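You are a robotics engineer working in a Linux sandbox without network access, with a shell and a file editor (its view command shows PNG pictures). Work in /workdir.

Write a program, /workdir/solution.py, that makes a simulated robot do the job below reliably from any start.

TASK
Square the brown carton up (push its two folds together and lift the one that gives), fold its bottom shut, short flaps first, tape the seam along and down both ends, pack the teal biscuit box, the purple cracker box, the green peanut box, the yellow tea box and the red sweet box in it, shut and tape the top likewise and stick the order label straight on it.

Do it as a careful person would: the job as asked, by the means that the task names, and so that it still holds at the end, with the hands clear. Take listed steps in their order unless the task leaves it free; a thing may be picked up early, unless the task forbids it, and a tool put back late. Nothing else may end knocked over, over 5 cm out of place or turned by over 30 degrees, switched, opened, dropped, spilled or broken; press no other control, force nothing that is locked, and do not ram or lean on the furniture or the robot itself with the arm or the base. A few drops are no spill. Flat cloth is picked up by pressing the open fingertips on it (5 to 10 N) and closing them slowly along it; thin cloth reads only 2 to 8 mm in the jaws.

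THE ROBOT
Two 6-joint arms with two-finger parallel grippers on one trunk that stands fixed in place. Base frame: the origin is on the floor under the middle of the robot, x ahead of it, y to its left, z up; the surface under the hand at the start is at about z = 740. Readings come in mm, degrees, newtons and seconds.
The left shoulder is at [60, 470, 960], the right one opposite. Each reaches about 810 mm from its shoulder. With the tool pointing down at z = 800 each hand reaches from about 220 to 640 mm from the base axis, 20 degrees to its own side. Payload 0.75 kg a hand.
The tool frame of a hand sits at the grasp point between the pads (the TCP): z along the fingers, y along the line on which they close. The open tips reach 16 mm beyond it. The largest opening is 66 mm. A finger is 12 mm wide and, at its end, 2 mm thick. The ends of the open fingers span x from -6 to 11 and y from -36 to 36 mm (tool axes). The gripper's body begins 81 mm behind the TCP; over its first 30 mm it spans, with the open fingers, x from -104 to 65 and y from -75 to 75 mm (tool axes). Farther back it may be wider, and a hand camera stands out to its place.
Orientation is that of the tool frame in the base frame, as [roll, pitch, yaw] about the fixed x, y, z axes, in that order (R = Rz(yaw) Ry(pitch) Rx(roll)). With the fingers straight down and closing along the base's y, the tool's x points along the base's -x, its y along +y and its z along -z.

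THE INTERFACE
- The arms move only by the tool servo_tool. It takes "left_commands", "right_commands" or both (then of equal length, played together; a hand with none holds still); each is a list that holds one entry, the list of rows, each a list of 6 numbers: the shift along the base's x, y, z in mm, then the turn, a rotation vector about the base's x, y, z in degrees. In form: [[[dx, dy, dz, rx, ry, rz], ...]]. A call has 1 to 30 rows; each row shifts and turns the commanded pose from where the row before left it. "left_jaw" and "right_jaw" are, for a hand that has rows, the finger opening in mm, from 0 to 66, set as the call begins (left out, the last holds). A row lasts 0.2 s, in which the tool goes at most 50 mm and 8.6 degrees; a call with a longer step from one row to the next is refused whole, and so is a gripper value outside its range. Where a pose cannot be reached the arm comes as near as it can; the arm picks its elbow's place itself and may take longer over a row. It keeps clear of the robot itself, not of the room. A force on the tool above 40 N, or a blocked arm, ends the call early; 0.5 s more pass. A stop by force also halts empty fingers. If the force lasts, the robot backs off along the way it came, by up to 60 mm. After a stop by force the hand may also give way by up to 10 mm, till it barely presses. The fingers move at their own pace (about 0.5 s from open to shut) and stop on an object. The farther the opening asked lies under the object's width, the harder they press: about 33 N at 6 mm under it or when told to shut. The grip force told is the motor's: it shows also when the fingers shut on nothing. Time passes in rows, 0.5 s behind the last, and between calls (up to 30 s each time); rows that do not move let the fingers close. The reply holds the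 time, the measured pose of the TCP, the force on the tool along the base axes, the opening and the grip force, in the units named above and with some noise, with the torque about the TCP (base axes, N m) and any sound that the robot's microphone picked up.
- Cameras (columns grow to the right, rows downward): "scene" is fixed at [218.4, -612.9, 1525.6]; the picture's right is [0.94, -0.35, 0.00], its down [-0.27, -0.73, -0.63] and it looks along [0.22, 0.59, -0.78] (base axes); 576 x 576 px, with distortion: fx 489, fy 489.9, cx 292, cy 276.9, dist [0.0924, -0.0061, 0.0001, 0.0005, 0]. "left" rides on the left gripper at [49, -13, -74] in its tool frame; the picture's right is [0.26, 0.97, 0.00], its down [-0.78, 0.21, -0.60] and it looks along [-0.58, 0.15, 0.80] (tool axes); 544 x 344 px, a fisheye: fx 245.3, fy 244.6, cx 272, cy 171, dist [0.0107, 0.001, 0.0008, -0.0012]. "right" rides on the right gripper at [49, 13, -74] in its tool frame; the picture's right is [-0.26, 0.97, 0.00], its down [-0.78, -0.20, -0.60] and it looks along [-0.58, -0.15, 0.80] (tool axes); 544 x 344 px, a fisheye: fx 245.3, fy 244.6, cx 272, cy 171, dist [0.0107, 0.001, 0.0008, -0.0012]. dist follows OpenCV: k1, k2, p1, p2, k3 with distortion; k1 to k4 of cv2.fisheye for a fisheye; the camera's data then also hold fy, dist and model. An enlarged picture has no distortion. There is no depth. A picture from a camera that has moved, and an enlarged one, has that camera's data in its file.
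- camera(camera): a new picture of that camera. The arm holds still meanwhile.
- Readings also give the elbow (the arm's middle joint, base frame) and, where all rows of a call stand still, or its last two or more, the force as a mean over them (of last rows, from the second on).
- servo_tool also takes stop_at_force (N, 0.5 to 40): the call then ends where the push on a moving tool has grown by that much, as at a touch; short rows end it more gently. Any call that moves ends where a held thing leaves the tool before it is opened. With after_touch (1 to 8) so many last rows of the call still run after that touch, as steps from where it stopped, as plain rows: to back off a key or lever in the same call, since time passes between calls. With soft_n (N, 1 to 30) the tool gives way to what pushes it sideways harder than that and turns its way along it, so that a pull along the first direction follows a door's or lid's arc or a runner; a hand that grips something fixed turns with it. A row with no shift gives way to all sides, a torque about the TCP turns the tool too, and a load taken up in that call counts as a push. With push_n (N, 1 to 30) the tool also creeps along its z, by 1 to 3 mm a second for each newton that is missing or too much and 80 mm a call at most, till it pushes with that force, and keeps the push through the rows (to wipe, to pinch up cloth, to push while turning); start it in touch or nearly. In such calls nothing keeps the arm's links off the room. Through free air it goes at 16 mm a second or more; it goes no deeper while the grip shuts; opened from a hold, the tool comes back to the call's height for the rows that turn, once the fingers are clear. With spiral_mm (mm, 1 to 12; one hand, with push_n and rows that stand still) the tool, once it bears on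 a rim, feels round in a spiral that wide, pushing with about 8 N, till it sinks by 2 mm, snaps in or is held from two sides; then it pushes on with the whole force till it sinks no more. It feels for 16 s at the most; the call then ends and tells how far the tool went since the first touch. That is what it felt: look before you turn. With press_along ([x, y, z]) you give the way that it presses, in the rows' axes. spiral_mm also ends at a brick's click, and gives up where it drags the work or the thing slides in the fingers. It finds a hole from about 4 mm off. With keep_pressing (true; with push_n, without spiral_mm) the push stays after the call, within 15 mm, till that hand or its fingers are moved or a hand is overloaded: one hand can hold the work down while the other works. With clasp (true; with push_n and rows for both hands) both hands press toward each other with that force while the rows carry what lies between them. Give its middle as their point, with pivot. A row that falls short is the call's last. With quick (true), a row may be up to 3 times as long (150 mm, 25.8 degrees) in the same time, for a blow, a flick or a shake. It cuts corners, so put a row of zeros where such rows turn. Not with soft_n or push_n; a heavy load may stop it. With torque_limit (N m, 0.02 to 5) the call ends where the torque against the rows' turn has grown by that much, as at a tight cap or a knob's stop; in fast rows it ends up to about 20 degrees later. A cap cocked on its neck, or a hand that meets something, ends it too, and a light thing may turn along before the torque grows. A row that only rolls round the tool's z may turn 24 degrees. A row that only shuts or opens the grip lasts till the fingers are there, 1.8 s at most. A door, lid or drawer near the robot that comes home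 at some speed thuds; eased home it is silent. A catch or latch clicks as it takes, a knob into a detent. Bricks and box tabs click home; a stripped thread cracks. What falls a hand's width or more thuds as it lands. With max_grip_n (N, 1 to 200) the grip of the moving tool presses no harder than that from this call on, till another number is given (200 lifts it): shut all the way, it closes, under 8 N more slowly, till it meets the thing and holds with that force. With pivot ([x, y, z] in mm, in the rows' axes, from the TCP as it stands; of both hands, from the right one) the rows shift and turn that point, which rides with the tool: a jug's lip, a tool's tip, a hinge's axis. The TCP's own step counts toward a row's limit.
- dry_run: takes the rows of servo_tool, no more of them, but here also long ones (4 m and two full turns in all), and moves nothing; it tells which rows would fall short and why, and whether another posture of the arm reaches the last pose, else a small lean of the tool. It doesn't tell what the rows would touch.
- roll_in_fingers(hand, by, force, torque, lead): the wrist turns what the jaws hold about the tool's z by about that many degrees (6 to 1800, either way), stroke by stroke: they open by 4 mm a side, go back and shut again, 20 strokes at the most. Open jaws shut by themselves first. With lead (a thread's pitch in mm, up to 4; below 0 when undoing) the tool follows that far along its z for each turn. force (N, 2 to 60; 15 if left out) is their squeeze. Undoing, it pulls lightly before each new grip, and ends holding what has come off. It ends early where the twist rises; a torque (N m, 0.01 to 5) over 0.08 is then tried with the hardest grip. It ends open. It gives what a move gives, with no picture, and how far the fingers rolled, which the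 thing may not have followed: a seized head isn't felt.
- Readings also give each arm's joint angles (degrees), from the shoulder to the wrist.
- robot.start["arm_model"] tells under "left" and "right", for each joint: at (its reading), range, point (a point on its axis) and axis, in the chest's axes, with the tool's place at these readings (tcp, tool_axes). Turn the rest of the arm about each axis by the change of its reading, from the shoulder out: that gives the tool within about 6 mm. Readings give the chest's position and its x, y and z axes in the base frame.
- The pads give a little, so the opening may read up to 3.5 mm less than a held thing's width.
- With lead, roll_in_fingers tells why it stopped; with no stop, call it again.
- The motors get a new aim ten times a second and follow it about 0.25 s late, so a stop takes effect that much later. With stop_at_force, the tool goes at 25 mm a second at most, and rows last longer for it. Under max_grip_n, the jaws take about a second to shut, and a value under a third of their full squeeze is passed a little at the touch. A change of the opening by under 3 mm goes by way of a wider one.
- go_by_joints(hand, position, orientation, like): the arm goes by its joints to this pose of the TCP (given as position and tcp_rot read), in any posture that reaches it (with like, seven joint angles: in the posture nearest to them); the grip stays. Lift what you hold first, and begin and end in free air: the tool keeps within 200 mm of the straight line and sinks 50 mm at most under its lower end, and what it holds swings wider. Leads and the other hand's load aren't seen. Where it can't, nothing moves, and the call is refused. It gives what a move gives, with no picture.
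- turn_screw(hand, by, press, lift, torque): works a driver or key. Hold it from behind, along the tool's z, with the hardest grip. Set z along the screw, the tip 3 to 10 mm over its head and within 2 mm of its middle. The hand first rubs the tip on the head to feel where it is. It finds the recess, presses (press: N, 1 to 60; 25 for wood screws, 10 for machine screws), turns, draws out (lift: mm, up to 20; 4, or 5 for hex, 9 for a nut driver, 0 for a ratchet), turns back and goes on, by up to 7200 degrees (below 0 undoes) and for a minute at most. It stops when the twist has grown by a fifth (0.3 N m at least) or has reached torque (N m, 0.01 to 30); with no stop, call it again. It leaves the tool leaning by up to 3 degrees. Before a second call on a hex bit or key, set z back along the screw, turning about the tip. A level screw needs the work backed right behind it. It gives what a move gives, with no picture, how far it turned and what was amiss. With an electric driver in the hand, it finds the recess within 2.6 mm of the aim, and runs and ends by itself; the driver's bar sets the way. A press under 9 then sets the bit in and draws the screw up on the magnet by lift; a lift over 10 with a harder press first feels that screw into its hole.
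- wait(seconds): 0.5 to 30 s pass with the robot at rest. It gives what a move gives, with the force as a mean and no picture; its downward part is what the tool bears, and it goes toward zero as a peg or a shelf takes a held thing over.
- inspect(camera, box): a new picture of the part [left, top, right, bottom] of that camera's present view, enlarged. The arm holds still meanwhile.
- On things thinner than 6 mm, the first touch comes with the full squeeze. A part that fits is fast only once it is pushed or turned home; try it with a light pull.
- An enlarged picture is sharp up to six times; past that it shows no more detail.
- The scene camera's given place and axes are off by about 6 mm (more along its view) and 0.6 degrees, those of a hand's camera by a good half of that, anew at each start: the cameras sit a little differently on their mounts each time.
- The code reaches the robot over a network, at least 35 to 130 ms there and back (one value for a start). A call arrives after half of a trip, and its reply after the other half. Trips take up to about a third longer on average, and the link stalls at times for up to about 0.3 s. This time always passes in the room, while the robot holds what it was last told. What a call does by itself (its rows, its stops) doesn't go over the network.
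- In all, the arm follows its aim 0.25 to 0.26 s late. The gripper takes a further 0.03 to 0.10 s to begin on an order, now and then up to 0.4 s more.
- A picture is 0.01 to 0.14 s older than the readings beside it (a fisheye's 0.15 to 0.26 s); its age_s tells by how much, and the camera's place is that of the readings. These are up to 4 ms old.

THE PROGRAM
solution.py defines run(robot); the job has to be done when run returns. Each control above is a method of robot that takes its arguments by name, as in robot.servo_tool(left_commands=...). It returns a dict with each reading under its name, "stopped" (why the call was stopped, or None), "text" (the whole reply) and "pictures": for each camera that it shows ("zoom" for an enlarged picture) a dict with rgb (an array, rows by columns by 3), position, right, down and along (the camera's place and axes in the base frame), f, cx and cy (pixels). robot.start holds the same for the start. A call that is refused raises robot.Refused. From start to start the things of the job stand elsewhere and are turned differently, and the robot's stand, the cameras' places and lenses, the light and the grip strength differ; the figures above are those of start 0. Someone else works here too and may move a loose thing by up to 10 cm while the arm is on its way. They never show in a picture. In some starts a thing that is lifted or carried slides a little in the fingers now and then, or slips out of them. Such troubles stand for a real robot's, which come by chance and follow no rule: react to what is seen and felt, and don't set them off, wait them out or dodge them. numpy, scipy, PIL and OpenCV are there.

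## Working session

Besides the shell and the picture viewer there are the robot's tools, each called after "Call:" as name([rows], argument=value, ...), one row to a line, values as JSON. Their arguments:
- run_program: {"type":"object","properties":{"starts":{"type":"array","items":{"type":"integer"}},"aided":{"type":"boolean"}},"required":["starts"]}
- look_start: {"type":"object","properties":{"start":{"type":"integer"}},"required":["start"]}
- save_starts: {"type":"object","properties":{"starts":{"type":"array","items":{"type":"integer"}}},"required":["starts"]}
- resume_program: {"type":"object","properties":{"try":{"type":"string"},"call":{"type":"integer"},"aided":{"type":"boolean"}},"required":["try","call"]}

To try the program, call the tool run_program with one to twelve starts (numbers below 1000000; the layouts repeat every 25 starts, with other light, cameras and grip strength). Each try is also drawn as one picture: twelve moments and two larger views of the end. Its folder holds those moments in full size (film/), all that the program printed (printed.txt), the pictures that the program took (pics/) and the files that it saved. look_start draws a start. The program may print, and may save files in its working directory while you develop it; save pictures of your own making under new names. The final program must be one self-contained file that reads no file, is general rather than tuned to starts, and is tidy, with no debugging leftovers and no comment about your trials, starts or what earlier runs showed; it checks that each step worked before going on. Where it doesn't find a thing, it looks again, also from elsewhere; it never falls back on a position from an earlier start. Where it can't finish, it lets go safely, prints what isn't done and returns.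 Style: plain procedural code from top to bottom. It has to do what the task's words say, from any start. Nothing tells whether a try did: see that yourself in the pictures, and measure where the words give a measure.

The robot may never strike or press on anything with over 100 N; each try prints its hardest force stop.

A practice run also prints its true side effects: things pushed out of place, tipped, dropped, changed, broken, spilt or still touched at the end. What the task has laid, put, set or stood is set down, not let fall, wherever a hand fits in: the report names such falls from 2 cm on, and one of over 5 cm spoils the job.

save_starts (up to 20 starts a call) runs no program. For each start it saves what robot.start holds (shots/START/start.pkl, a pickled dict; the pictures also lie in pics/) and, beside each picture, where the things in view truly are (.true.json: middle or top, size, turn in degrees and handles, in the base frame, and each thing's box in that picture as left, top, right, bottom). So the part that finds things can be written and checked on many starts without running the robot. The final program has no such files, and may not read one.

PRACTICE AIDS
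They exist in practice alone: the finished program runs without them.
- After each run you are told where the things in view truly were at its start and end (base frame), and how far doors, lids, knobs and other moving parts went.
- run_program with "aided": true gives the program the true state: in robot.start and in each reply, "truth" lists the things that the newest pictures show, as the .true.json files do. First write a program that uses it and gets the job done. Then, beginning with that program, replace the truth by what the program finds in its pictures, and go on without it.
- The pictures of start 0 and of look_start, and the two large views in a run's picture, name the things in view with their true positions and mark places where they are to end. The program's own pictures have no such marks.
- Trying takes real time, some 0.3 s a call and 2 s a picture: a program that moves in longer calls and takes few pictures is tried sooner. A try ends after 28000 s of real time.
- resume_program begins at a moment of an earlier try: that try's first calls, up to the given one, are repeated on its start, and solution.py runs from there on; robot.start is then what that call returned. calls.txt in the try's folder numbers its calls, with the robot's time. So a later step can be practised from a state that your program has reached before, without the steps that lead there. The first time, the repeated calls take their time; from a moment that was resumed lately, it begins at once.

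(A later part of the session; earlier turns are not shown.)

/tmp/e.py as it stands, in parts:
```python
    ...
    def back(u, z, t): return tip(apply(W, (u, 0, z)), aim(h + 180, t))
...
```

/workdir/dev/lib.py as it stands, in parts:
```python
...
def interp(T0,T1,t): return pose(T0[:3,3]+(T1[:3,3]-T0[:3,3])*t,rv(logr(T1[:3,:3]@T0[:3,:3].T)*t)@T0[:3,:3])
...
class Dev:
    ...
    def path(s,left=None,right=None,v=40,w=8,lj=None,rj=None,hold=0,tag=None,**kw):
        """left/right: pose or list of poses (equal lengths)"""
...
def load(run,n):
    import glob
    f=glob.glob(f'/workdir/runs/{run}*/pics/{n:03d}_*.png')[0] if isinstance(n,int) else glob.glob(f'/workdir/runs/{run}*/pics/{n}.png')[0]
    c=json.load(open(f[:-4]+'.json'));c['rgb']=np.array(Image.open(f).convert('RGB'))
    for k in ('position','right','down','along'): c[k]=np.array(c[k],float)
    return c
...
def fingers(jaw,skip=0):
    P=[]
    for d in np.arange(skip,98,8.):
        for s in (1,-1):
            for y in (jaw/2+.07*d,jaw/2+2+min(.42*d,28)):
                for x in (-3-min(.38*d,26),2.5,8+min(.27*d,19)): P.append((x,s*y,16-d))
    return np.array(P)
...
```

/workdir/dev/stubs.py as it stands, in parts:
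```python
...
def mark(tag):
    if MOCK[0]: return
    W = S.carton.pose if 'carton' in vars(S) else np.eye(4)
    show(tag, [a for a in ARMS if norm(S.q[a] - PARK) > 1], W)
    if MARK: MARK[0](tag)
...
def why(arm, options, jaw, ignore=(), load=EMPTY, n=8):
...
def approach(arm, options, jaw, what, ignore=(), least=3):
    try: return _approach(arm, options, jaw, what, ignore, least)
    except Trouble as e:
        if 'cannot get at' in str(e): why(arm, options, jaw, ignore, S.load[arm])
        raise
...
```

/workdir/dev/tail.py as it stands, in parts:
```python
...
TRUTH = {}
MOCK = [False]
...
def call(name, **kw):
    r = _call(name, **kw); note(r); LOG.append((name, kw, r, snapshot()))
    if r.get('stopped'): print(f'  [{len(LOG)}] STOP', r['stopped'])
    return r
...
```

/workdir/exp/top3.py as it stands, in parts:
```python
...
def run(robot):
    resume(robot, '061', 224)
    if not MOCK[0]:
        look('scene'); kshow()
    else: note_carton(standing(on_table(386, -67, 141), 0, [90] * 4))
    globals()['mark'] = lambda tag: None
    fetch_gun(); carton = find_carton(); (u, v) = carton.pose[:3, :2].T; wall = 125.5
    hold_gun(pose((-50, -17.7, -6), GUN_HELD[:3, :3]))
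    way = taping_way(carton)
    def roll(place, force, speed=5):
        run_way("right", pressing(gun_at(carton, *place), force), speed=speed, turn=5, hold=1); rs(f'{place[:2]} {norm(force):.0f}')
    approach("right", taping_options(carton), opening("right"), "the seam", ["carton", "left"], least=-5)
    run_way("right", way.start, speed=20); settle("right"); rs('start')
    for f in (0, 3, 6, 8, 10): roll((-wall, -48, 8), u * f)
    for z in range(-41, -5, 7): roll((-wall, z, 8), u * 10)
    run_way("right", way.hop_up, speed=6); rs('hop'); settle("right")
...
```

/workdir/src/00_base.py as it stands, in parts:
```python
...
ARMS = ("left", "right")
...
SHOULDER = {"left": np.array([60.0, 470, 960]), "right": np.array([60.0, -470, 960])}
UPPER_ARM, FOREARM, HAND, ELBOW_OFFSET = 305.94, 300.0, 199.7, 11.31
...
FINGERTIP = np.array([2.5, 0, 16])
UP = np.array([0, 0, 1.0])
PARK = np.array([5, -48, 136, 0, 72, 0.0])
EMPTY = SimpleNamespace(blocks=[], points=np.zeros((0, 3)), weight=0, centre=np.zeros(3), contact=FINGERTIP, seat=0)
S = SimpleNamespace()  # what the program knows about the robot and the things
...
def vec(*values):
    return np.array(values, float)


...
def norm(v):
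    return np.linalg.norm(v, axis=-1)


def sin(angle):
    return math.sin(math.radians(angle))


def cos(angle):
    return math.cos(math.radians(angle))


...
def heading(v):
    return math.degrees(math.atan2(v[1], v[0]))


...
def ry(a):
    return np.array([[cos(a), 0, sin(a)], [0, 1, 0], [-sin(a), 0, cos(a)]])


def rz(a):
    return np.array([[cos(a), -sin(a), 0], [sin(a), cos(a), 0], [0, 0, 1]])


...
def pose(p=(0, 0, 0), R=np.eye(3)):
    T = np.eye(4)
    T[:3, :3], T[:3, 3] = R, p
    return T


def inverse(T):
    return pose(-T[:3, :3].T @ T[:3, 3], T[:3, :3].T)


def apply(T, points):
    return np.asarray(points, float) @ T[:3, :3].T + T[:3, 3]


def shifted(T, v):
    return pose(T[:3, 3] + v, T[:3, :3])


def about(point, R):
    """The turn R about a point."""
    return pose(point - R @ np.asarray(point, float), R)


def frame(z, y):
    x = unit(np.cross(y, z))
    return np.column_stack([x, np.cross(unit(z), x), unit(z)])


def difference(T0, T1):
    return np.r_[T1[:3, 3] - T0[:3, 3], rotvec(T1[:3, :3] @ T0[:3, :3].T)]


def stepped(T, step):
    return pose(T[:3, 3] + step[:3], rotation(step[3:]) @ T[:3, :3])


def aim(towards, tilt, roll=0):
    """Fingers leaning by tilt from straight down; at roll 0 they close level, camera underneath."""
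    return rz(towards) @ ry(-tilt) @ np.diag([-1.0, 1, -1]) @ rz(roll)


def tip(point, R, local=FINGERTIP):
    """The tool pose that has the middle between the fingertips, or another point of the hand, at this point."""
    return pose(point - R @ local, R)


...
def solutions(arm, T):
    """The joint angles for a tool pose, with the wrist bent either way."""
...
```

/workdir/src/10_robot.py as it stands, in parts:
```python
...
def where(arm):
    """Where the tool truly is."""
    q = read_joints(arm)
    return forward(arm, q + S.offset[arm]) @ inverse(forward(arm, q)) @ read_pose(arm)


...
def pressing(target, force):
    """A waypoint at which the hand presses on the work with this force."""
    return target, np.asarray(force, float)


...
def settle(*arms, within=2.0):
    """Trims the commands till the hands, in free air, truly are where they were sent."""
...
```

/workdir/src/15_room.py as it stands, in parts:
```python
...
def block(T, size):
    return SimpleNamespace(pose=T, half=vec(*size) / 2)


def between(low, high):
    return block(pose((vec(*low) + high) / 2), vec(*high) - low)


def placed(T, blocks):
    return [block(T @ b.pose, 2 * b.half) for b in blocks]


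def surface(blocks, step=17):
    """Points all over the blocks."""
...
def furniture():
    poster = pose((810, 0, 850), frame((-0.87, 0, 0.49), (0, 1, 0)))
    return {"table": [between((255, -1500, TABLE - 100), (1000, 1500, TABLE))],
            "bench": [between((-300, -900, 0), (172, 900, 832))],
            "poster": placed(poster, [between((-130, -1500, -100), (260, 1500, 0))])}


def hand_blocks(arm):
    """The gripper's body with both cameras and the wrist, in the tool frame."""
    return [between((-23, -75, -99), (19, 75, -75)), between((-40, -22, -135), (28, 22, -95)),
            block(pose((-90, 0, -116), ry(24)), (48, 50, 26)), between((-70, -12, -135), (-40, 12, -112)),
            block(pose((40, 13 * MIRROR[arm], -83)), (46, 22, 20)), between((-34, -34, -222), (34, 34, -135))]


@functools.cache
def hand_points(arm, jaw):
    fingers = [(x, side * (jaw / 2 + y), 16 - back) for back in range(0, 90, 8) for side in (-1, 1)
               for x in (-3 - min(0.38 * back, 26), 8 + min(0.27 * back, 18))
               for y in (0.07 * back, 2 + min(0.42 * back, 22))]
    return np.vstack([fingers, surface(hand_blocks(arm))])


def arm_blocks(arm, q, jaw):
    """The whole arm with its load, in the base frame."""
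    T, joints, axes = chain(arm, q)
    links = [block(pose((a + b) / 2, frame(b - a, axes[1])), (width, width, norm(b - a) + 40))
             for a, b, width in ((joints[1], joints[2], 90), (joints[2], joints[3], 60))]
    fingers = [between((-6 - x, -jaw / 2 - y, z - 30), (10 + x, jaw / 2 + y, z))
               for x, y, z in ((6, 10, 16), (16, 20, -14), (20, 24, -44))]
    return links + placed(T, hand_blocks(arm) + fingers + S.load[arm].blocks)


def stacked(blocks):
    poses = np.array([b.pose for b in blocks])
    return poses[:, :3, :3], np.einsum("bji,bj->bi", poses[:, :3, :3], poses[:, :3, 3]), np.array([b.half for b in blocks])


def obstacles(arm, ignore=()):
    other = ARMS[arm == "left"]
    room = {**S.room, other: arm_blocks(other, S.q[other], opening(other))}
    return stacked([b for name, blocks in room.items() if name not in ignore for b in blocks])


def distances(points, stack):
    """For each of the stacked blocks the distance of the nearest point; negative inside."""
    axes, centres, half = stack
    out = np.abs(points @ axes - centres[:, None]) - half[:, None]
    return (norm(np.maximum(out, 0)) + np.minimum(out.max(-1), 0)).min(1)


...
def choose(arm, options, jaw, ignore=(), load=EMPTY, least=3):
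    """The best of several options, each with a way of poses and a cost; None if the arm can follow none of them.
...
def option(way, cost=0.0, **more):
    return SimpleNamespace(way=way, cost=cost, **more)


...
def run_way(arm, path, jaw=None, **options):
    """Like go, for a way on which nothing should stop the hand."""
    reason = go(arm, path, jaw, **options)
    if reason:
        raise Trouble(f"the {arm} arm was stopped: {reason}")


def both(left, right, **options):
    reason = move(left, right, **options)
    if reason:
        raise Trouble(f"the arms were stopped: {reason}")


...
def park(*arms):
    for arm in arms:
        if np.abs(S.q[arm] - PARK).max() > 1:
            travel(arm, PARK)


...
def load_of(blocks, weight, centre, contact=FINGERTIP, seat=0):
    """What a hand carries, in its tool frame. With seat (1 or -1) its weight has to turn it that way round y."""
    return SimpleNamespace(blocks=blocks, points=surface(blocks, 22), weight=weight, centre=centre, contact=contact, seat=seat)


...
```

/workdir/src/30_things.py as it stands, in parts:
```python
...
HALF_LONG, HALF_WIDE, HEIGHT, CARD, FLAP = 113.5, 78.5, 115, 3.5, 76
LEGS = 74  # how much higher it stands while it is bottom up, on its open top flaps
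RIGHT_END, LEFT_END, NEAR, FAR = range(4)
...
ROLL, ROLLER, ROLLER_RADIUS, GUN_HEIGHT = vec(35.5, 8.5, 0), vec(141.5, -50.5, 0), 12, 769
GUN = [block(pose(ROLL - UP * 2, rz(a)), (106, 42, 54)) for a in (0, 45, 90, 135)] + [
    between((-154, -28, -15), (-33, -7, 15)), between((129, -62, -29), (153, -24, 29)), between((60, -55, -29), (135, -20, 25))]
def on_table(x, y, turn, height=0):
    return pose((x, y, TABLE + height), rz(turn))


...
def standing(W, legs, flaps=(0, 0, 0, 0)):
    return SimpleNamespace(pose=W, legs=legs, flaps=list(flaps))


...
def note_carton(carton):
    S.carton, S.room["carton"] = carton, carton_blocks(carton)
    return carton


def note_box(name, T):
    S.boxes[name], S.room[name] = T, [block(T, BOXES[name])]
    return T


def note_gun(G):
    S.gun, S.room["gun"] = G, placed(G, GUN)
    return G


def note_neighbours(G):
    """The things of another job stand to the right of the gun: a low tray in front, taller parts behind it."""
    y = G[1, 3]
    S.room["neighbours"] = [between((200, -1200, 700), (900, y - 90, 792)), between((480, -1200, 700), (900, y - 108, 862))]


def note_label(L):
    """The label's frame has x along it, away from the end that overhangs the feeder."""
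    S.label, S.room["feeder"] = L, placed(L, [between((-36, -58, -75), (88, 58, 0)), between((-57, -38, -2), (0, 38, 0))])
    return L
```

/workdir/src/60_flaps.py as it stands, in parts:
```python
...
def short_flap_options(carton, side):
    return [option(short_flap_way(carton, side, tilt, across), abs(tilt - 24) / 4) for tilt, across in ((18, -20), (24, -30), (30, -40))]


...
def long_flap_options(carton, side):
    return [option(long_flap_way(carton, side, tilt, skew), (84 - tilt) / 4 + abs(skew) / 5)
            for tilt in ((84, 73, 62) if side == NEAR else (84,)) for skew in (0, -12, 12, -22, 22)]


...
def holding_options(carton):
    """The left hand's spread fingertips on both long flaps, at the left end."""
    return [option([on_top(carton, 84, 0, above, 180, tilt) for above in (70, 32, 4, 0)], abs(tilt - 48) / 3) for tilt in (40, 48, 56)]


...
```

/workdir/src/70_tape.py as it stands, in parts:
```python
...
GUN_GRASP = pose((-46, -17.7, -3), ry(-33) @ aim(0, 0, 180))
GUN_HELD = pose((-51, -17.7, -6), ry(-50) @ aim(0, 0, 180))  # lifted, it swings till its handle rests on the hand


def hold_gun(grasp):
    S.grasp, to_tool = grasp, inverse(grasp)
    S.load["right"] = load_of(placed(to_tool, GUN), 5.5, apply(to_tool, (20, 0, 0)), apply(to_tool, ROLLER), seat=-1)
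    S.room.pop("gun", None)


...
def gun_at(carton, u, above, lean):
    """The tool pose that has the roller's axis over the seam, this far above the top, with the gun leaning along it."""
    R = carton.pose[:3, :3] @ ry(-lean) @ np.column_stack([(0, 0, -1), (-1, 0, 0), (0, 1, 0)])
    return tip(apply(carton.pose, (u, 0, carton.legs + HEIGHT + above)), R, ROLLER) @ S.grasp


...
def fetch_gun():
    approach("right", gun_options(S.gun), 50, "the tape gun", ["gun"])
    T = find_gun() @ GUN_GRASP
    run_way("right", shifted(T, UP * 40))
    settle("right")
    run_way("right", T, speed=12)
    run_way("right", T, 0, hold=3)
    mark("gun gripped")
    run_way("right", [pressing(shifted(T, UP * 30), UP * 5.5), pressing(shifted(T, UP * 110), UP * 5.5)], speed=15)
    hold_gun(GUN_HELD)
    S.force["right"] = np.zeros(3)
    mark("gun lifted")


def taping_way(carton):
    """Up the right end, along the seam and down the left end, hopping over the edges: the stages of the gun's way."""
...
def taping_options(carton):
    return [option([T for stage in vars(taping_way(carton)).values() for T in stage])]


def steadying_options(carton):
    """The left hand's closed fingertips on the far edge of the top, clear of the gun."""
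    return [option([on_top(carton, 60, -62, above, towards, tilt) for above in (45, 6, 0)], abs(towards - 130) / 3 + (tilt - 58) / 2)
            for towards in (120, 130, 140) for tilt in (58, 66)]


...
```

```bash
cd /workdir && cat > src/40_square.py <<'E'


# ---------------------------------------------------------------- squaring the carton up
# A lying carton's frame is on the table under its lowest wall, with x towards its top end and y towards the left fold.
# Its angle is that of the short walls: 2 when flat, 90 when square.

TIP_CORNERS = np.array([(x, y, 16) for x in (-3, 8) for y in (-2, 2)], float)
OPENING = ((2, 15), (7, 15), (14, 15), (24, 14), (30, 10), (40, 7), (50, 5), (60, 4), (70, 4), (82, 3))  # angle, squeeze
OVERFOLDING = (88, 100, 112, 124, 135, 142)


def shoved(angle, give):
    """How far the left hand has shoved the carton to the right by this angle."""
    return give * np.interp(angle, (40, 82), (0, 1))


def left_fold_way(tube, give, along, towards, first_tilt, roll):
    """The closed fingertips stand against the left fold and lean away from the wall as it rises."""
    def at(angle, gap=0.0):
        R = aim(towards, np.interp(angle, (30, 70), (first_tilt, 42)), roll)
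        corners, height = TIP_CORNERS @ R.T, np.interp(angle, (40, 50, 82), (0, 4, 10) if give else (0, 0, 0))
        fold = 110 + CARD * sin(angle) - height * cos(angle) - shoved(angle, give)
        return tube.pose @ pose(vec(along, fold + gap, height) - (0, corners[:, 1].min(), corners[:, 2].min()), R)

    landing = at(tube.angle, 9)
    return [shifted(landing, UP * 70), landing, *(at(angle) for angle in opening_angles(tube)), shifted(at(82, 25), UP * 70)]


def opening_angles(tube):
    return [tube.angle] + [angle for angle, _ in OPENING if angle > tube.angle + 3]


def right_fold_way(tube, give, along, first_tilt, last_tilt):
    """The side of the closed fingers takes the right fold up, leans over it, and presses it on past square and back."""
    def at(angle, gap=0.0):
        tilt = np.interp(angle, (24, 40, 60, 82, 112, 135), (first_tilt, 0, -16, -25, -27, last_tilt))
        R = ry(-np.interp(angle, (100, 135), (0, 20))) @ aim(np.interp(angle, (24, 100), (75, 85)), tilt)
        fold = vec(along, -111.5 - 150 * cos(angle) - shoved(angle, give) - gap, max(5.5 + 150 * sin(angle), 8.5))
        return tube.pose @ tip(fold, R, vec(-6, 0, 8))

    landing = at(tube.angle, 9)
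    return [shifted(landing, UP * 70), landing, *map(at, opening_angles(tube) + [*OVERFOLDING, 120, 100, 85]), shifted(at(85, 40), UP * 50)]


def right_fold_options(tube):
    return [option(right_fold_way(tube, give, along, first, last), give / 12 + abs(along) / 10 + (10 - first) / 5 + (last + 27) / 3, give=give, along=along)
            for give in (0, 50, 100, 150) for along in (0, -30, 30) for first in (10, -5) for last in (-27, -12)]


def left_fold_options(tube, give, middle):
    options = []
    for along, towards, tilt, roll in itertools.product((30, 0, -40, -75), (-75, -55), (-5, 12, 22, 30), (0, 90, -90)):
        way = left_fold_way(tube, give, along, towards, tilt, roll)
        body = apply(inverse(tube.pose) @ way[-2], surface(hand_blocks("left")))
        if body[body[:, 2] < 160, 1].min() > 104 - give:
            overhang = max(0, sin(tilt)) * (4 if roll else 11)
            options.append(option(way, abs(along - middle) / 12 + 8 * (along < -55) + 3 * max(0, overhang - 2.5) + abs(tilt - 12) / 8 + abs(roll) / 30))
    return options


def square_up():
    """Squeezes the two folds and lifts the right one. The card springs back, so it is folded past square and held."""
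    tube = find_tube()
    best = approach("right", right_fold_options(tube), 0, "the right fold", ["carton", "table"], least=-3)
    left = approach("left", left_fold_options(tube, best.give, best.along), 0, "the left fold", ["carton", "table"], least=-3).way
    right, across, angles = best.way, tube.pose[:3, 1], opening_angles(tube)
    both(shifted(left[1], UP * 18), shifted(right[1], UP * 18), speed=20)
    settle(*ARMS)
    both(pressing(left[1], -UP * 11), pressing(right[1], -UP * 11 * (tube.angle < 5)), speed=5, hold=1)
    mark("landed")
    left = [shifted(T, UP * (where("left") - left[1])[2, 3]) for T in left]
    squeezes = np.interp(angles, *zip(*OPENING))
    left_steps = [pressing(T, -across * f - UP * (0.65 * f if angle < 45 or not best.give else 0)) for T, f, angle in zip(left[2:], squeezes, angles)]
    right_steps = [pressing(T, across * f - UP * (4 if angle < 5 else max(0, angle - 24) * f / 40)) for T, f, angle in zip(right[2:], squeezes, angles)]
    both([pressing(left[1], -UP * 4), left_steps[0]], [pressing(right[1], -UP * 4 * (tube.angle < 5)), right_steps[0]], speed=4, hold=2)
    mark("squeezed")
    for l, r in zip(left_steps[1:], right_steps[1:]):
        both(l, r, speed=7, turn=4)
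        mark("opening")
    square, *past, back1, back2, back3, away = right[2 + len(angles):]
    run_way("right", pressing(square, across * 3 - UP * 14), speed=8, hold=1)
    mark("pressed")
    run_way("left", left[-1], speed=20)
    S.room["carton"] = placed(tube.pose, [between((-132, -114 - best.give, 0), (132, 114 - best.give, 157))])
    park("left")
    for T in past:
        run_way("right", pressing(T, across - UP * 10), speed=10, turn=3)
        mark("past")
    call("wait", seconds=8)
    run_way("right", [back1, back2, back3, away], speed=12)
    mark("squared")
    park("right")


# ---------------------------------------------------------------- standing it bottom up

HALF_TUBE = HEIGHT / 2 + LEGS
TUBE = [block(pose(), (2 * HALF_TUBE, 2 * HALF_LONG, 2 * HALF_WIDE))]


def flap_grasp(oblique, pitch):
    """The fingers above and below the upper bottom flap, relative to the tube's middle."""
    return about((-108, 0, 76.75), ry(pitch)) @ pose((-108, -15, 76.75), frame((cos(oblique), sin(oblique), 0), (0, 0, -1)))


def standing_options(tube, place):
    """Lifted, the tube comes into line with the fingers."""
    options = []
    for oblique, pitch, pull in itertools.product((0, 20, 35), (15, 25), (0, 40)):
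        grasp, way = tube.pose @ pose(UP * HALF_WIDE) @ flap_grasp(oblique, pitch), []
        for angle, above in ((0, 22), (20, 24), (40, 24), (60, 24), (75, 24), (90, 18), (90, 0)):
            K = stepped(tube.pose, difference(tube.pose, place @ pose(R=rz(-90))) * angle / 90)
            K = shifted(K, (-pull * sin(2 * angle), 0, HALF_TUBE * sin(angle) + HALF_WIDE * cos(angle) + above)) @ pose(R=ry(angle))
            way.append(K @ flap_grasp(oblique, np.interp(angle, (0, 40), (pitch, -3))))
        hand = option([grasp @ pose((0, 0, -60)), grasp, *way, shifted(way[-1], UP * 70)])
        held = load_of(placed(inverse(flap_grasp(oblique, -3)), TUBE), 1.5, inverse(flap_grasp(oblique, -3))[:3, 3])
        room = distances(np.vstack([apply(T, held.points) for T in way[2:]]), obstacles("right", ["carton", "table", "left"])).min()
        options.append(option(hand.way, abs(oblique - 20) / 8 + (pitch - 15) / 3 + pull / 20 - min(room, 20), held=held))
    return options


def stand_up(place):
    best = approach("right", standing_options(find_tube(), place), 50, "the bottom flap", ["carton"])
    before, grasp, *swing, down, away = best.way
    settle("right", within=3)
    run_way("right", grasp, speed=18)
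    run_way("right", grasp, 0, hold=3)
    mark("pinched")
    S.load["right"] = best.held
    run_way("right", swing, speed=13, turn=5)
    settle("right", within=3)
    mark("swung")
    run_way("right", down, speed=6, hold=1)
    mark("down")
    S.load["right"] = EMPTY
    run_way("right", down, 40, hold=2)
    run_way("right", away, speed=18)
    note_carton(standing(place, LEGS))
E
cat >> src/30_things.py <<'E'


def tube_walls(tube):
    """The four walls of the lying carton, flaps included: each with x along the tube and z outwards."""
    rise = vec(0, -cos(tube.angle), sin(tube.angle)) * 150
    corners = [vec(0, 110, CARD), vec(0, -110, CARD), vec(0, -110, CARD) + rise, vec(0, 110, CARD) + rise]
    return [(tube.pose @ pose((a + b) / 2, frame(np.cross((1, 0, 0), b - a), b - a)), norm(b - a))
            for a, b in zip(corners, corners[1:] + corners[:1])]


def note_tube(tube):
    S.tube = tube
    S.room["carton"] = [block(T @ pose(UP * CARD / 2), (HEIGHT + 2 * LEGS, width, CARD)) for T, width in tube_walls(tube)]
    return tube
E
cat >> dev/stubs.py <<'E'
def true_tube():
    b = TRUTH['back wall']; ax = vec(*b['axis']); yaw = heading(ax if ax[0] > 0 else -ax)
    if 'brown carton' in TRUTH: yaw = TRUTH['brown carton']['yaw'] + 90
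    angle = 180 - b['now']
    return SimpleNamespace(pose=on_table(*b['centre'][:2], yaw) @ pose((0, 150 * cos(angle), 0)), angle=angle)
def find_tube():
    return S.tube if MOCK[0] else note_tube(true_tube())
def layout_room(n):
    d = pickle.load(open('/workdir/dev/layouts.pkl', 'rb'))[n % 25]
    S.room, S.boxes = furniture(), {}
    for k, T in d['boxes'].items(): note_box(k, T)
    note_label(d['L']); S.gun_home = note_gun(d['G']); note_neighbours(d['G']); note_tube(SimpleNamespace(pose=d['F'], angle=2))
    S.leftmost = max(T[1, 3] for T in S.boxes.values()) + 10
    return d
def idle(n):
    S.offset, S.mount, S.trim, S.slack = ({arm: np.zeros(6) for arm in ARMS} for _ in range(4)); S.scene_error = np.zeros(6)
    S.load = dict.fromkeys(ARMS, EMPTY); S.q = {a: PARK.copy() for a in ARMS}; S.reading = {a + '_gripper_width': 66 for a in ARMS}
    return layout_room(n)
E
python3 - <<'E'
import pickle,sys; sys.path.insert(0,'/workdir/dev')
from sol import *
D=pickle.load(open('/workdir/dev/layouts.pkl','rb'))
# occluded guns: rough guesses until the parked pictures exist
D[21]['G']=D[2]['G']
for n,(x,y,a) in {13:(500,-540,0),20:(480,-380,10),22:(470,-310,0),12:(430,-450,0)}.items(): D[n]['G']=pose((x,y,769),rz(a))
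pickle.dump(D,open('/workdir/dev/layouts.pkl','wb'))
E
cat > /tmp/t1.py <<'E'
import sys; sys.path.insert(0,'/workdir/dev')
from sol import *
for n in range(25):
    d=idle(n); t=time.time(); tube=S.tube
    R=right_fold_options(tube); b=choose('right',R,0,['carton','table','left'],least=-3)
    if not b: print(n,'no right'); why('right',R,0,['carton','table','left'],n=3); continue
    L=left_fold_options(tube,b.give,b.along); l=choose('left',L,0,['carton','table','right'],least=-3)
    o=f'{n} R give {b.give} along {b.along} cost {b.cost:.1f} score {b.score:.0f}'
    if l:
        T=inverse(tube.pose)@l.way[1]; o+=f' | L x {apply(T,FINGERTIP)[0]:.0f} tilt {math.degrees(math.acos(-T[2,2])):.0f} to {heading(T[:3,2]):.0f} yz {T[2,1]:.1f} cost {l.cost:.1f} score {l.score:.0f}'
    print(o,len(L),f'{time.time()-t:.1f}s')
    if not l: why('left',L,0,['carton','table','right'],n=3)
E
timeout 500 python3 /tmp/t1.py
```

```text
0 R give 0 along 0 cost 0.0 score 29 | L x 30 tilt 12 to -75 yz 0.0 cost 2.5 score 15 64 0.5s
1 R give 0 along -30 cost 3.0 score 26 64 0.4s
    57: ease 16 q [ 55  40  67  18  18 -75]..[ 59  54  87  59  38 -33] teal -10
    59: ease 16 q [55 40 68 18 18 14]..[59 54 87 60 38 56] teal -10 purple 14
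    58: ease 13 q [  55   40   67 -162  -38   14]..[  59   55   87 -121  -18   57] teal -10
2 R give 150 along 0 cost 15.5 score 14 | L x -1 tilt 5 to 105 yz 0.0 cost 2.1 score 27 80 0.5s
3 R give 0 along 0 cost 0.0 score 29 64 0.3s
    63: ease 2 q [49 51 40 16 27 33]..[53 68 65 41 51 58] teal -6 purple 3
    0: no path; reachable nnnnnnnnnnnnn
    1: no path; reachable nnnnnnnnnnnnn
4 R give 150 along -30 cost 15.5 score 9 | L x -1 tilt 5 to 105 yz 0.0 cost 4.6 score 25 80 0.4s
5 R give 50 along 0 cost 4.2 score 25 | L x 0 tilt 12 to -75 yz 0.0 cost 0.0 score 14 80 0.6s
6 R give 0 along 0 cost 0.0 score 27 | L x -0 tilt 30 to -75 yz -0.5 cost 5.2 score 3 64 0.5s
7 R give 50 along 0 cost 4.2 score 23 | L x -1 tilt 5 to 105 yz 0.0 cost 2.1 score 13 80 0.5s
8 R give 50 along 0 cost 4.2 score 25 80 0.4s
    9: ease 12 q [  43   18  119   42   11 -151]..[ 46  33 124 134  19 -60] purple -5
    11: ease 11 q [ 43  18 119  43  11 -63]..[ 46  34 124 135  19  28] purple -13
    10: ease 11 q [  43   18  118 -137  -19  -62]..[ 46  34 124 -45 -11  29] purple -13
9 R give 100 along 0 cost 8.3 score 18 | L x 29 tilt 5 to 105 yz 0.0 cost 4.6 score 13 80 0.4s
10 R give 150 along 0 cost 12.5 score 17 | L x -1 tilt 5 to 105 yz 0.0 cost 2.1 score 24 80 0.5s
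11 R give 0 along 0 cost 3.0 score 23 64 0.5s
    47: ease 25 q [ 74  32  86 101 -34 -31]..[ 76  45 103 149 -24  19] bench -11 purple 12
    63: ease 24 q [ 78  32  86 104 -36 -27]..[ 81  46 102 147 -27  19] bench -42
    31: ease 24 q [ 69  32  86  98 -32 -38]..[ 71  46 103 151 -21  18] purple -7
12 R give 0 along 0 cost 0.0 score 29 | L x -75 tilt 30 to -75 yz -0.5 cost 19.5 score -10 64 0.4s
13 R give 0 along 0 cost 0.0 score 29 | L x -75 tilt 30 to -75 yz -0.5 cost 19.5 score 8 64 0.4s
14 R give 50 along 0 cost 4.2 score 24 | L x 31 tilt 12 to -55 yz 0.0 cost 2.5 score 27 80 0.5s
15 R give 0 along 0 cost 0.0 score 29 | L x -37 tilt 30 to -55 yz -0.5 cost 8.6 score 20 64 0.4s
16 R give 50 along 0 cost 4.2 score 25 | L x 29 tilt 5 to 105 yz 0.0 cost 4.6 score 10 80 0.5s
17 R give 0 along 0 cost 0.0 score 29 | L x 30 tilt 30 to -75 yz -0.5 cost 7.8 score 4 64 0.4s
18 R give 0 along 0 cost 0.0 score 29 64 0.4s
    9: ease 21 q [  44   32   86   23   15 -106]..[ 48  45 102  88  30 -40] teal 9 purple -11
    11: ease 21 q [ 44  32  86  23  15 -18]..[ 48  45 102  89  29  50] teal 7 purple -17
    10: ease 18 q [  44   32   86 -157  -30  -17]..[ 48  46 102 -91 -15  50] teal 8 purple -19
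19 R give 50 along 0 cost 7.2 score 4 | L x 1 tilt 12 to -55 yz 0.0 cost 0.0 score 26 80 0.7s
20 R give 50 along 0 cost 4.2 score 22 | L x -73 tilt 22 to -55 yz 0.0 cost 20.4 score 9 80 0.4s
21 R give 150 along 0 cost 15.5 score 14 | L x -1 tilt 5 to 105 yz 0.0 cost 2.1 score 27 80 0.4s
22 R give 100 along -30 cost 11.3 score 17 | L x -1 tilt 5 to 105 yz 0.0 cost 4.6 score 9 80 0.4s
23 R give 0 along 0 cost 0.0 score 29 64 0.4s
    41: ease 26 q [  44   31   90   27   18 -111]..[ 49  43 104  89  30 -47] teal -9 purple 4
    43: ease 26 q [ 44  31  90  27  18 -23]..[ 49  44 105  91  30  42] teal -12 purple -12
    38: ease 25 q [  44   31   83   14   18 -111]..[ 50  45 104  89  40 -35] teal -9 purple 4
24 R give 0 along -30 cost 6.0 score 17 64 0.6s
    63: ease 27 q [ 72  17 118  67 -28 -10]..[ 77  33 131 131 -18  58] bench -34
    47: ease 21 q [ 67  17 118  59 -27 -17]..[ 70  33 132 133 -16  61] bench -7 teal 11
    62: ease 21 q [ 70  17 113  67 -30 -34]..[ 77  33 131 154 -18  58] bench -34
```

```bash
cd /workdir && python3 - <<'E'
s=open('src/40_square.py').read()
a=s.index('def left_fold_way'); b=s.index('def opening_angles')
s=s[:a]+'''@functools.cache
def leaning_away(angle, towards, least, roll):
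    """The left hand's steepest orientation in which its body clears the wall at this angle."""
    for tilt in range(least, 50, 3):
        R = aim(towards, tilt, roll)
        body = apply(tip(vec(0, 0, 0), R), surface(hand_blocks("left")))
        if (body[body[:, 2] < 160 * sin(angle)] @ vec(0, sin(angle), cos(angle))).min(initial=0) > -4:
            break
    return R


def left_fold_way(tube, give, along, towards, tilt, roll):
    """The closed fingertips stand against the left fold and lean away from the wall as it rises."""
    def at(angle, gap=0.0):
        R = leaning_away(min(round(angle, -1) + 10, 85), towards, tilt, roll)
        corners, height = TIP_CORNERS @ R.T, np.interp(angle, (40, 50, 82), (0, 4, 10) if give else (0, 0, 0))
        fold = 110 + CARD * sin(angle) - height * cos(angle) - shoved(angle, give)
        return tube.pose @ pose(vec(along, fold + gap, height) - (0, corners[:, 1].min(), corners[:, 2].min()), R)

    landing = at(tube.angle, 9)
    return [shifted(landing, UP * 70), landing, *map(at, opening_angles(tube)), shifted(at(82, 30), UP * 70)]


'''+s[b:]
a=s.index('def left_fold_options'); b=s.index('def square_up')
s=s[:a]+'''def left_fold_options(tube, give, middle):
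    options = []
    for along, towards, tilt, roll in itertools.product((45, 20, -5, -30, -52, -80), (-85, -70, -55), (-5, 12, 21, 30), (0, 90, -90, 180)):
        overhang = sin(tilt) * (4 if roll % 180 else 11)
        cost = abs(along - middle) / 12 + 8 * (along < -55) + 3 * max(0, overhang - 2.5) + abs(tilt - 12) / 8 + abs(towards + 80) / 15
        options.append(option(left_fold_way(tube, give, along, towards, tilt, roll), cost))
    return options


'''+s[b:]
open('src/40_square.py','w').write(s)
E
sed -i 's/yz {T\[2,1\]:.1f}/yz {T[2,1]:.1f} xz {T[2,0]:.1f} last {math.degrees(math.acos(-l.way[-1][2,2])):.0f} ease {ease(follow("left",l.first,l.way)):.0f}/' /tmp/t1.py; sed -i "s/follow(\"left\"/follow(\"left\"/" /tmp/t1.py; timeout 550 python3 /tmp/t1.py
```

```text
0 R give 0 along 0 cost 0.0 score 29 | L x -4 tilt 12 to -85 yz 0.0 xz 0.2 last 27 ease 21 cost 0.8 score 27 288 1.7s
1 R give 0 along -30 cost 3.0 score 26 | L x -30 tilt 30 to -70 yz -0.5 xz -0.0 last 36 ease 11 cost 2.9 score 6 288 0.8s
2 R give 150 along 0 cost 15.5 score 14 | L x -5 tilt 5 to 95 yz 0.0 xz 0.1 last 40 ease 24 cost 2.9 score 27 288 1.0s
3 R give 0 along 0 cost 0.0 score 29 288 0.3s
    287: ease 4 q [ 50  51  44  16  34 135]..[ 54  66  61  27  50 147] teal 6 purple -12
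    286: ease 4 q [49 50 43 16 30 39]..[54 66 64 33 50 57] teal -2 purple 4
    284: ease 4 q [ 49  49  42  16  24 -67]..[ 54  66  70  51  50 -32] teal -12
4 R give 150 along -30 cost 15.5 score 9 | L x -33 tilt 5 to 95 yz 0.1 xz 0.0 last 34 ease 30 cost 2.5 score 26 288 1.0s
5 R give 50 along 0 cost 4.2 score 25 | L x 21 tilt 12 to -85 yz 0.0 xz 0.2 last 27 ease 21 cost 2.0 score 27 288 1.0s
6 R give 0 along 0 cost 0.0 score 27 | L x 20 tilt 30 to -70 yz -0.5 xz -0.0 last 36 ease 7 cost 4.6 score 16 288 0.9s
7 R give 50 along 0 cost 4.2 score 23 | L x -5 tilt 5 to 95 yz -0.0 xz -0.1 last 28 ease 23 cost 2.9 score 26 288 0.9s
8 R give 50 along 0 cost 4.2 score 25 | L x -29 tilt 12 to -85 yz 0.0 xz 0.2 last 27 ease 17 cost 2.8 score 25 288 0.7s
9 R give 100 along 0 cost 8.3 score 18 | L x -52 tilt 5 to 95 yz 0.0 xz 0.1 last 40 ease 24 cost 6.8 score 23 288 1.1s
10 R give 150 along 0 cost 12.5 score 17 | L x -8 tilt 5 to 95 yz 0.1 xz 0.0 last 34 ease 21 cost 2.9 score 27 288 1.0s
11 R give 0 along 0 cost 3.0 score 23 | L x -31 tilt 12 to -70 yz -0.2 xz -0.0 last 36 ease 15 cost 3.2 score 8 288 1.0s
12 R give 0 along 0 cost 0.0 score 29 | L x 47 tilt 12 to -70 yz 0.0 xz 0.2 last 27 ease 22 cost 4.4 score 12 288 1.1s
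13 R give 0 along 0 cost 0.0 score 29 | L x -80 tilt 12 to -85 yz 0.0 xz -0.2 last 39 ease 16 cost 15.0 score 15 288 0.8s
14 R give 50 along 0 cost 4.2 score 24 | L x -4 tilt 12 to -85 yz 0.0 xz 0.2 last 27 ease 19 cost 0.8 score 28 288 1.0s
15 R give 0 along 0 cost 0.0 score 29 | L x -52 tilt 30 to -70 yz -0.5 xz -0.0 last 36 ease 14 cost 7.2 score 22 288 0.6s
16 R give 50 along 0 cost 4.2 score 25 | L x -8 tilt 5 to 95 yz 0.1 xz 0.0 last 34 ease 26 cost 2.9 score 18 288 1.1s
17 R give 0 along 0 cost 0.0 score 29 | L x -51 tilt 12 to -85 yz 0.0 xz 0.2 last 27 ease 14 cost 4.7 score 24 288 0.7s
18 R give 0 along 0 cost 0.0 score 29 | L x -4 tilt 12 to -85 yz 0.0 xz 0.2 last 27 ease 21 cost 0.8 score 23 288 0.8s
19 R give 50 along 0 cost 7.2 score 4 | L x -30 tilt 12 to -70 yz 0.0 xz -0.2 last 42 ease 15 cost 3.2 score 26 288 1.1s
20 R give 50 along 0 cost 4.2 score 22 | L x -8 tilt 5 to 95 yz 0.1 xz 0.0 last 34 ease 16 cost 2.9 score 18 288 0.8s
21 R give 150 along 0 cost 15.5 score 14 | L x -5 tilt 5 to 95 yz 0.0 xz 0.1 last 40 ease 24 cost 2.9 score 27 288 1.1s
22 R give 100 along -30 cost 11.3 score 17 | L x -55 tilt 5 to 95 yz 0.1 xz 0.0 last 34 ease 26 cost 4.3 score 19 288 1.3s
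23 R give 0 along 0 cost 0.0 score 29 | L x -4 tilt 12 to -85 yz 0.0 xz 0.2 last 27 ease 16 cost 0.8 score 10 288 1.3s
24 R give 0 along -30 cost 6.0 score 17 | L x -27 tilt 30 to -55 yz -0.5 xz -0.0 last 39 ease 20 cost 3.9 score 10 288 1.2s
```

```bash
cd /workdir && python3 - <<'E'
s=open('src/40_square.py').read()
s=s.replace('''def square_up():
    """Squeezes the two folds and lifts the right one. The card springs back, so it is folded past square and held."""
    tube = find_tube()
''','''def shove_tube(tube):
    """Pushes the flat carton a little towards the left arm."""
    ways = [right_fold_way(tube, 0, along, 10, -27)[:2] for along in (45, 20, 0)]
    above, landing = approach("right", [option(way, k) for k, way in enumerate(ways)], 0, "the right fold", ["carton", "table"], least=-3).way
    settle("right")
    run_way("right", pressing(landing, -UP * 5), speed=10, hold=1)
    pushed = shifted(landing, tube.pose[:3, 1] * 42)
    run_way("right", [pressing(pushed, tube.pose[:3, 1] * 3 - UP * 2), shifted(pushed, UP * 60 - tube.pose[:3, 1] * 10)], speed=8)
    park("right")


def square_up():
    """Squeezes the two folds and lifts the right one. The card springs back, so it is folded past square and held."""
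    tube = find_tube()
    for _ in range(2):
        if not choose("left", left_fold_options(tube, 50, 0) + left_fold_options(tube, 0, 0), 0, ["carton", "table"], least=-3):
            shove_tube(tube)
            tube = find_tube()
''').replace("left_fold_options(tube, 50, 0) + left_fold_options(tube, 0, 0)","left_fold_options(tube, 0, 0) + left_fold_options(tube, 100, 0)")
open('src/40_square.py','w').write(s)
s=open('src/70_tape.py').read()
s=s.replace('''def hold_gun(grasp):
    S.grasp, to_tool = grasp, inverse(grasp)
    S.load["right"] = load_of(placed(to_tool, GUN), 5.5, apply(to_tool, (20, 0, 0)), apply(to_tool, ROLLER), seat=-1)
    S.room.pop("gun", None)
''','''@functools.cache
def gun_load():
    to_tool = inverse(GUN_HELD)
    return load_of(placed(to_tool, GUN), 5.5, apply(to_tool, (20, 0, 0)), apply(to_tool, ROLLER), seat=-1)
''').replace("R, ROLLER) @ S.grasp","R, ROLLER) @ GUN_HELD").replace('''    hold_gun(GUN_HELD)
    S.force["right"] = np.zeros(3)
''','''    S.load["right"], S.force["right"] = gun_load(), np.zeros(3)
    del S.room["gun"]
''').replace("pose((-51, -17.7, -6)","pose((-50, -17.7, -6)")
open('src/70_tape.py','w').write(s)
E
cat > /tmp/t2.py <<'E'
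import sys; sys.path.insert(0,'/workdir/dev')
from sol import *
from multiprocessing import Pool
def tasks(c):
    return [("right", taping_options(c), 22, gun_load()), ("left", steadying_options(c), 0, EMPTY), ("left", holding_options(c), 62, EMPTY),
      ("right", long_flap_options(c, NEAR), 36, EMPTY), ("right", long_flap_options(c, FAR), 36, EMPTY),
      ("right", short_flap_options(c, LEFT_END), 66, EMPTY), ("right", short_flap_options(c, RIGHT_END), 66, EMPTY)]
def f(a):
    x,y,h,legs=a; idle(2); S.room=furniture(); c=standing(on_table(x,y,h),legs); o=[]
    for arm,opts,jaw,load in tasks(c):
        b=choose(arm,opts,jaw,ARMS,load,least=0); o.append(b.score if b else -99)
        if not b: break
    return o
if __name__=='__main__':
  import os; print(os.cpu_count())
  t=time.time()
  with Pool() as P:
   for legs in (74,0):
    for h in (120,130,140,150):
      ys=range(-270,30,30); xs=(360,385,410,435,460)
      R=P.map(f,[(x,y,h,legs) for x in xs for y in ys])
      print('legs',legs,'h',h,'  y',*[f'{y:5d}' for y in ys])
      for i,x in enumerate(xs): print(f'{x:18d}',*[(f'{min(r):3.0f}'+'TSHNFLR'[int(np.argmin(r))] if min(r)>-99 else '  -'+'tshnflr'[len(r)-1]).rjust(5) for r in R[i*len(ys):(i+1)*len(ys)]])
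  print(time.time()-t)
E
OMP_NUM_THREADS=1 timeout 550 python3 /tmp/t2.py
```

```text
2
legs 74 h 120   y  -270  -240  -210  -180  -150  -120   -90   -60   -30     0
               360   17S   23T   20T    -t    -t    -t    -t    -t    -t    -t
               385    -s   20S   23T    -t    -t    -t    -t    -t    -t    -t
               410    -s    -s   21S    -t    -t    -t    -t    -t    -t    -t
               435    -s    -s    -s    -t    -t    -t    -t    -t    -t    -t
               460    -s    -s    -s    -t    -t    -t    -t    -t    -t    -t
legs 74 h 130   y  -270  -240  -210  -180  -150  -120   -90   -60   -30     0
               360   25S   26F   26F   26F   25T    -t    -t    -t    -t    -t
               385   23S   26F   26F   26F   26F    -t    -t    -t    -t    -t
               410   19S   25S   26F   26F   26F    -t    -t    -t    -t    -t
               435    -s   21S   25S   26F   26F    -t    -t    -t    -t    -t
               460    -s    -s   21S   25S   26F    -t    -t    -t    -t    -t
legs 74 h 140   y  -270  -240  -210  -180  -150  -120   -90   -60   -30     0
               360    -h   26H   26N   26F   26F   26F   26F    -t    -t    -t
               385    -h   26H   26N   26F   26F   26F   26F    -t    -t    -t
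               410    -h   26H   28S   26N   26F   26F   26N    -t    -t    -t
               435    -h   25H   28F   26N   26N   26F   24T    -t    -t    -t
               460    -t    -t    -t    -t    -t    -t    -t    -t    -t    -t
legs 74 h 150   y  -270  -240  -210  -180  -150  -120   -90   -60   -30     0
               360    -h    -h   26H   28F   28S   26N   26N   26F   26T    -t
               385    -h    -h   26H   28F   28S   28S   26T    -t    -t    -t
               410    -h    -h   25T   23T    -t    -t    -t    -t    -t    -t
               435    -t    -t    -t    -t    -t    -t    -t    -t    -t    -t
               460    -t    -t    -t    -t    -t    -t    -t    -t    -t    -t
legs 0 h 120   y  -270  -240  -210  -180  -150  -120   -90   -60   -30     0
               360   11S   22S   25S   22T    -t    -t    -t    -t    -t    -t
               385    -s   17S   24S   24T    -t    -t    -t    -t    -t    -t
               410    -s    -s   19S   24T    -t    -t    -t    -t    -t    -t
               435    -s    -s    -s   20S    -t    -t    -t    -t    -t    -t
               460    -s    -s    -s    -t    -t    -t    -t    -t    -t    -t
legs 0 h 130   y  -270  -240  -210  -180  -150  -120   -90   -60   -30     0
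               360   24N   24N   25F   26F   25F   21T    -t    -t    -t    -t
               385   20S   25S   26F   25F   25F   23T    -t    -t    -t    -t
               410   12S   23S   25F   25F   25F   24T    -t    -t    -t    -t
               435    -s   18S   24S   25F   25F   24T    -t    -t    -t    -t
               460    -s    -s   20S   25S   25F   22T    -t    -t    -t    -t
legs 0 h 140   y  -270  -240  -210  -180  -150  -120   -90   -60   -30     0
               360   21H   27N   28S   25F   25F   25F   25F   22T    -t    -t
               385   20H   28F   28S   26F   25F   25F   25F   25F    -t    -t
               410   17H   27H   28F   28F   25F   25F   25F   26F    -t    -t
               435    -h   25H   27F   27F   26F   25F   25F   26F    -t    -t
               460    -h   22S   26S   27F   28F   25F   26F   26F    -t    -t
legs 0 h 150   y  -270  -240  -210  -180  -150  -120   -90   -60   -30     0
               360    -h   20H   28S   27S   28S   28F   25F   25F   25F   26F
               385    -h   19H   28F   27S   27S   27F   27F   25F   25F   26F
               410    -h   17H   27F   27F   27F   27F   28S   26N   24T    -t
               435    -h    -h   25H   27F   27F   27S   22T    -t    -t    -t
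               460    -h    -h    -t    -t    -t    -t    -t    -t    -t    -t
13.956483364105225
```

```bash
cd /workdir && cat > /tmp/t3.py <<'E'
import sys; sys.path.insert(0,'/workdir/dev')
from sol import *
idle(2)
for place in ((410,-40,140),(410,-40,150),(410,-40,160),(450,-150,145)):
    c=standing(on_table(*place),74); print(place)
    for name,st in vars(taping_way(c)).items():
        o=''
        for T in (st[0],st[-1]):
            w=T[:3,3]-T[:3,2]*HAND; s=solutions('right',T); o+=f' | w {w.round()} d {norm(w-SHOULDER["right"]):.0f} {s[0].round() if s else ""}'
        print(f'  {name:12s}',o)
E
timeout 100 python3 /tmp/t3.py
```

```text
(410, -40, 140)
  start         | w [ 508. -282. 1296.] d 591 [ 23.  31.  37.  23.  78. -22.] | w [ 500. -275. 1219.] d 546 [ 24.  25.  63.  26.  60. -30.]
  first_end     | w [ 489. -266. 1219.] d 541 [ 25.  24.  65.  25.  59. -29.] | w [ 489. -266. 1259.] d 561 [ 25.  25.  56.  23.  66. -25.]
  hop_up        | w [ 492. -269. 1263.] d 565 [ 25.  25.  54.  24.  67. -25.] | w [ 472. -252. 1287.] d 569 [ 28.  24.  51.  21.  70. -20.]
  first_half    | w [ 472. -252. 1278.] d 564 [ 28.  23.  54.  22.  68. -21.] | w [ 431. -218. 1278.] d 550 [ 34.  19.  61.  18.  63. -16.]
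  second_half   | w [ 356. -155. 1285.] d 541 [47. 15. 65.  2. 60. -4.] | w [ 281.  -92. 1285.] d 546 [60. 17. 63. -7. 61. 11.]
  hop_down      | w [ 281.  -92. 1295.] d 552 [60. 17. 60. -7. 63. 11.] | w [  19.  128. 1132.] d 624 
  last_end      | w [  25.  124. 1132.] d 619  | w [  25.  124. 1097.] d 610 
  cut           | w [  53.  100. 1138.] d 597 [ 91.  52.  31. -59.  88.  19.] | w [ 117.   46. 1197.] d 571 [ 84.  35.  51. -46.  75.  26.]
  away          | w [  86.   72. 1199.] d 593 [ 87.  43.  35. -46.  83.  24.] | w [ 326. -129. 1343.] d 578 [52. 20. 46. -1. 74.  2.]
(410, -40, 150)
  start         | w [ 549. -261. 1296.] d 629  | w [ 539. -256. 1219.] d 585 [ 24.  38.  41.  29.  72. -35.]
  first_end     | w [ 527. -249. 1219.] d 578 [ 25.  35.  46.  29.  70. -35.] | w [ 527. -249. 1259.] d 597 [ 25.  39.  31.  27.  80. -29.]
  hop_up        | w [ 531. -251. 1263.] d 601 [ 25.  41.  26.  27.  82. -28.] | w [ 508. -238. 1287.] d 601 [ 27.  38.  26.  26.  84. -25.]
  first_half    | w [ 508. -238. 1278.] d 596 [ 27.  36.  32.  26.  80. -27.] | w [ 462. -211. 1278.] d 574 [ 33.  27.  49.  24.  72. -25.]
  second_half   | w [ 377. -162. 1285.] d 549 [ 44.  17.  61.  11.  63. -18.] | w [ 292. -113. 1285.] d 536 [57. 14. 67.  2. 59. -4.]
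  hop_down      | w [ 292. -113. 1295.] d 542 [57. 14. 64.  2. 61. -3.] | w [  -4.   58. 1132.] d 559 [ 97.  38.  57. -67.  81.  23.]
  last_end      | w [   2.   54. 1132.] d 555 [ 96.  37.  59. -67.  80.  24.] | w [   2.   54. 1097.] d 545 [ 96.  38.  63. -68.  78.  29.]
  cut           | w [  34.   36. 1138.] d 537 [ 93.  32.  67. -61.  73.  29.] | w [ 106.   -6. 1197.] d 523 [ 84.  22.  72. -46.  63.  26.]
  away          | w [  71.   14. 1199.] d 540 [ 89.  26.  65. -46.  68.  27.] | w [ 343. -142. 1343.] d 578 [ 49.  20.  46.   7.  75. -10.]
(410, -40, 160)
  start         | w [ 585. -234. 1296.] d 666  | w [ 575. -230. 1219.] d 624 
  first_end     | w [ 562. -225. 1219.] d 615  | w [ 562. -225. 1259.] d 633 
  hop_up        | w [ 565. -227. 1263.] d 637  | w [ 541. -218. 1287.] d 633 
  first_half    | w [ 541. -218. 1278.] d 629  | w [ 491. -200. 1278.] d 600 [ 32.  38.  28.  29.  84. -30.]
  second_half   | w [ 399. -166. 1285.] d 560 [ 42.  21.  56.  19.  67. -30.] | w [ 307. -133. 1285.] d 530 [ 54.  12.  69.  12.  60. -19.]
  hop_down      | w [ 307. -133. 1295.] d 536 [ 54.  12.  67.  12.  62. -18.] | w [ -15.  -16. 1132.] d 492 [ 99.  23.  83. -70.  70.  31.]
  last_end      | w [  -8.  -18. 1132.] d 488 [ 99.  22.  84. -70.  69.  31.] | w [  -8.  -18. 1097.] d 477 [ 99.  24.  87. -72.  67.  37.]
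  cut           | w [  26.  -31. 1138.] d 475 [ 94.  19.  88. -64.  62.  33.] | w [ 105.  -59. 1197.] d 476 [ 84.  11.  88. -44.  52.  21.]
  away          | w [  67.  -45. 1199.] d 487 [ 89.  13.  84. -46.  56.  24.] | w [ 361. -153. 1343.] d 582 [ 46.  21.  44.  15.  78. -22.]
(450, -150, 145)
  start         | w [ 569. -383. 1296.] d 616  | w [ 560. -376. 1219.] d 571 [ 11.  32.  51.  33.  73. -44.]
  first_end     | w [ 548. -368. 1219.] d 562 [ 12.  30.  55.  33.  71. -45.] | w [ 548. -368. 1259.] d 581 [ 12.  32.  44.  32.  79. -39.]
  hop_up        | w [ 552. -371. 1263.] d 586 [ 11.  33.  41.  32.  80. -39.] | w [ 530. -355. 1287.] d 584 [ 14.  29.  42.  31.  81. -36.]
  first_half    | w [ 530. -355. 1278.] d 579 [ 14.  28.  46.  31.  79. -37.] | w [ 487. -325. 1278.] d 551 [ 19.  19.  60.  29.  72. -35.]
  second_half   | w [ 407. -269. 1285.] d 516 [ 30.   8.  74.  18.  61. -28.] | w [ 326. -213. 1285.] d 493 [ 44.   2.  82.   8.  56. -13.]
  hop_down      | w [ 326. -213. 1295.] d 500 [ 44.   2.  80.   8.  58. -13.] | w [  46.  -17. 1132.] d 485 [ 92.  22.  85. -69.  76.  34.]
  last_end      | w [  52.  -21. 1132.] d 481 [ 91.  21.  86. -69.  76.  34.] | w [  52.  -21. 1097.] d 470 [ 91.  23.  90. -70.  74.  40.]
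  cut           | w [  82.  -41. 1138.] d 464 [ 87.  17.  91. -64.  68.  38.] | w [ 150.  -90. 1197.] d 457 [ 77.   7.  93. -48.  56.  29.]
  away          | w [ 117.  -67. 1199.] d 472 [ 82.  10.  89. -48.  61.  32.] | w [ 374. -246. 1343.] d 544 [ 35.   8.  64.  13.  71. -20.]
```

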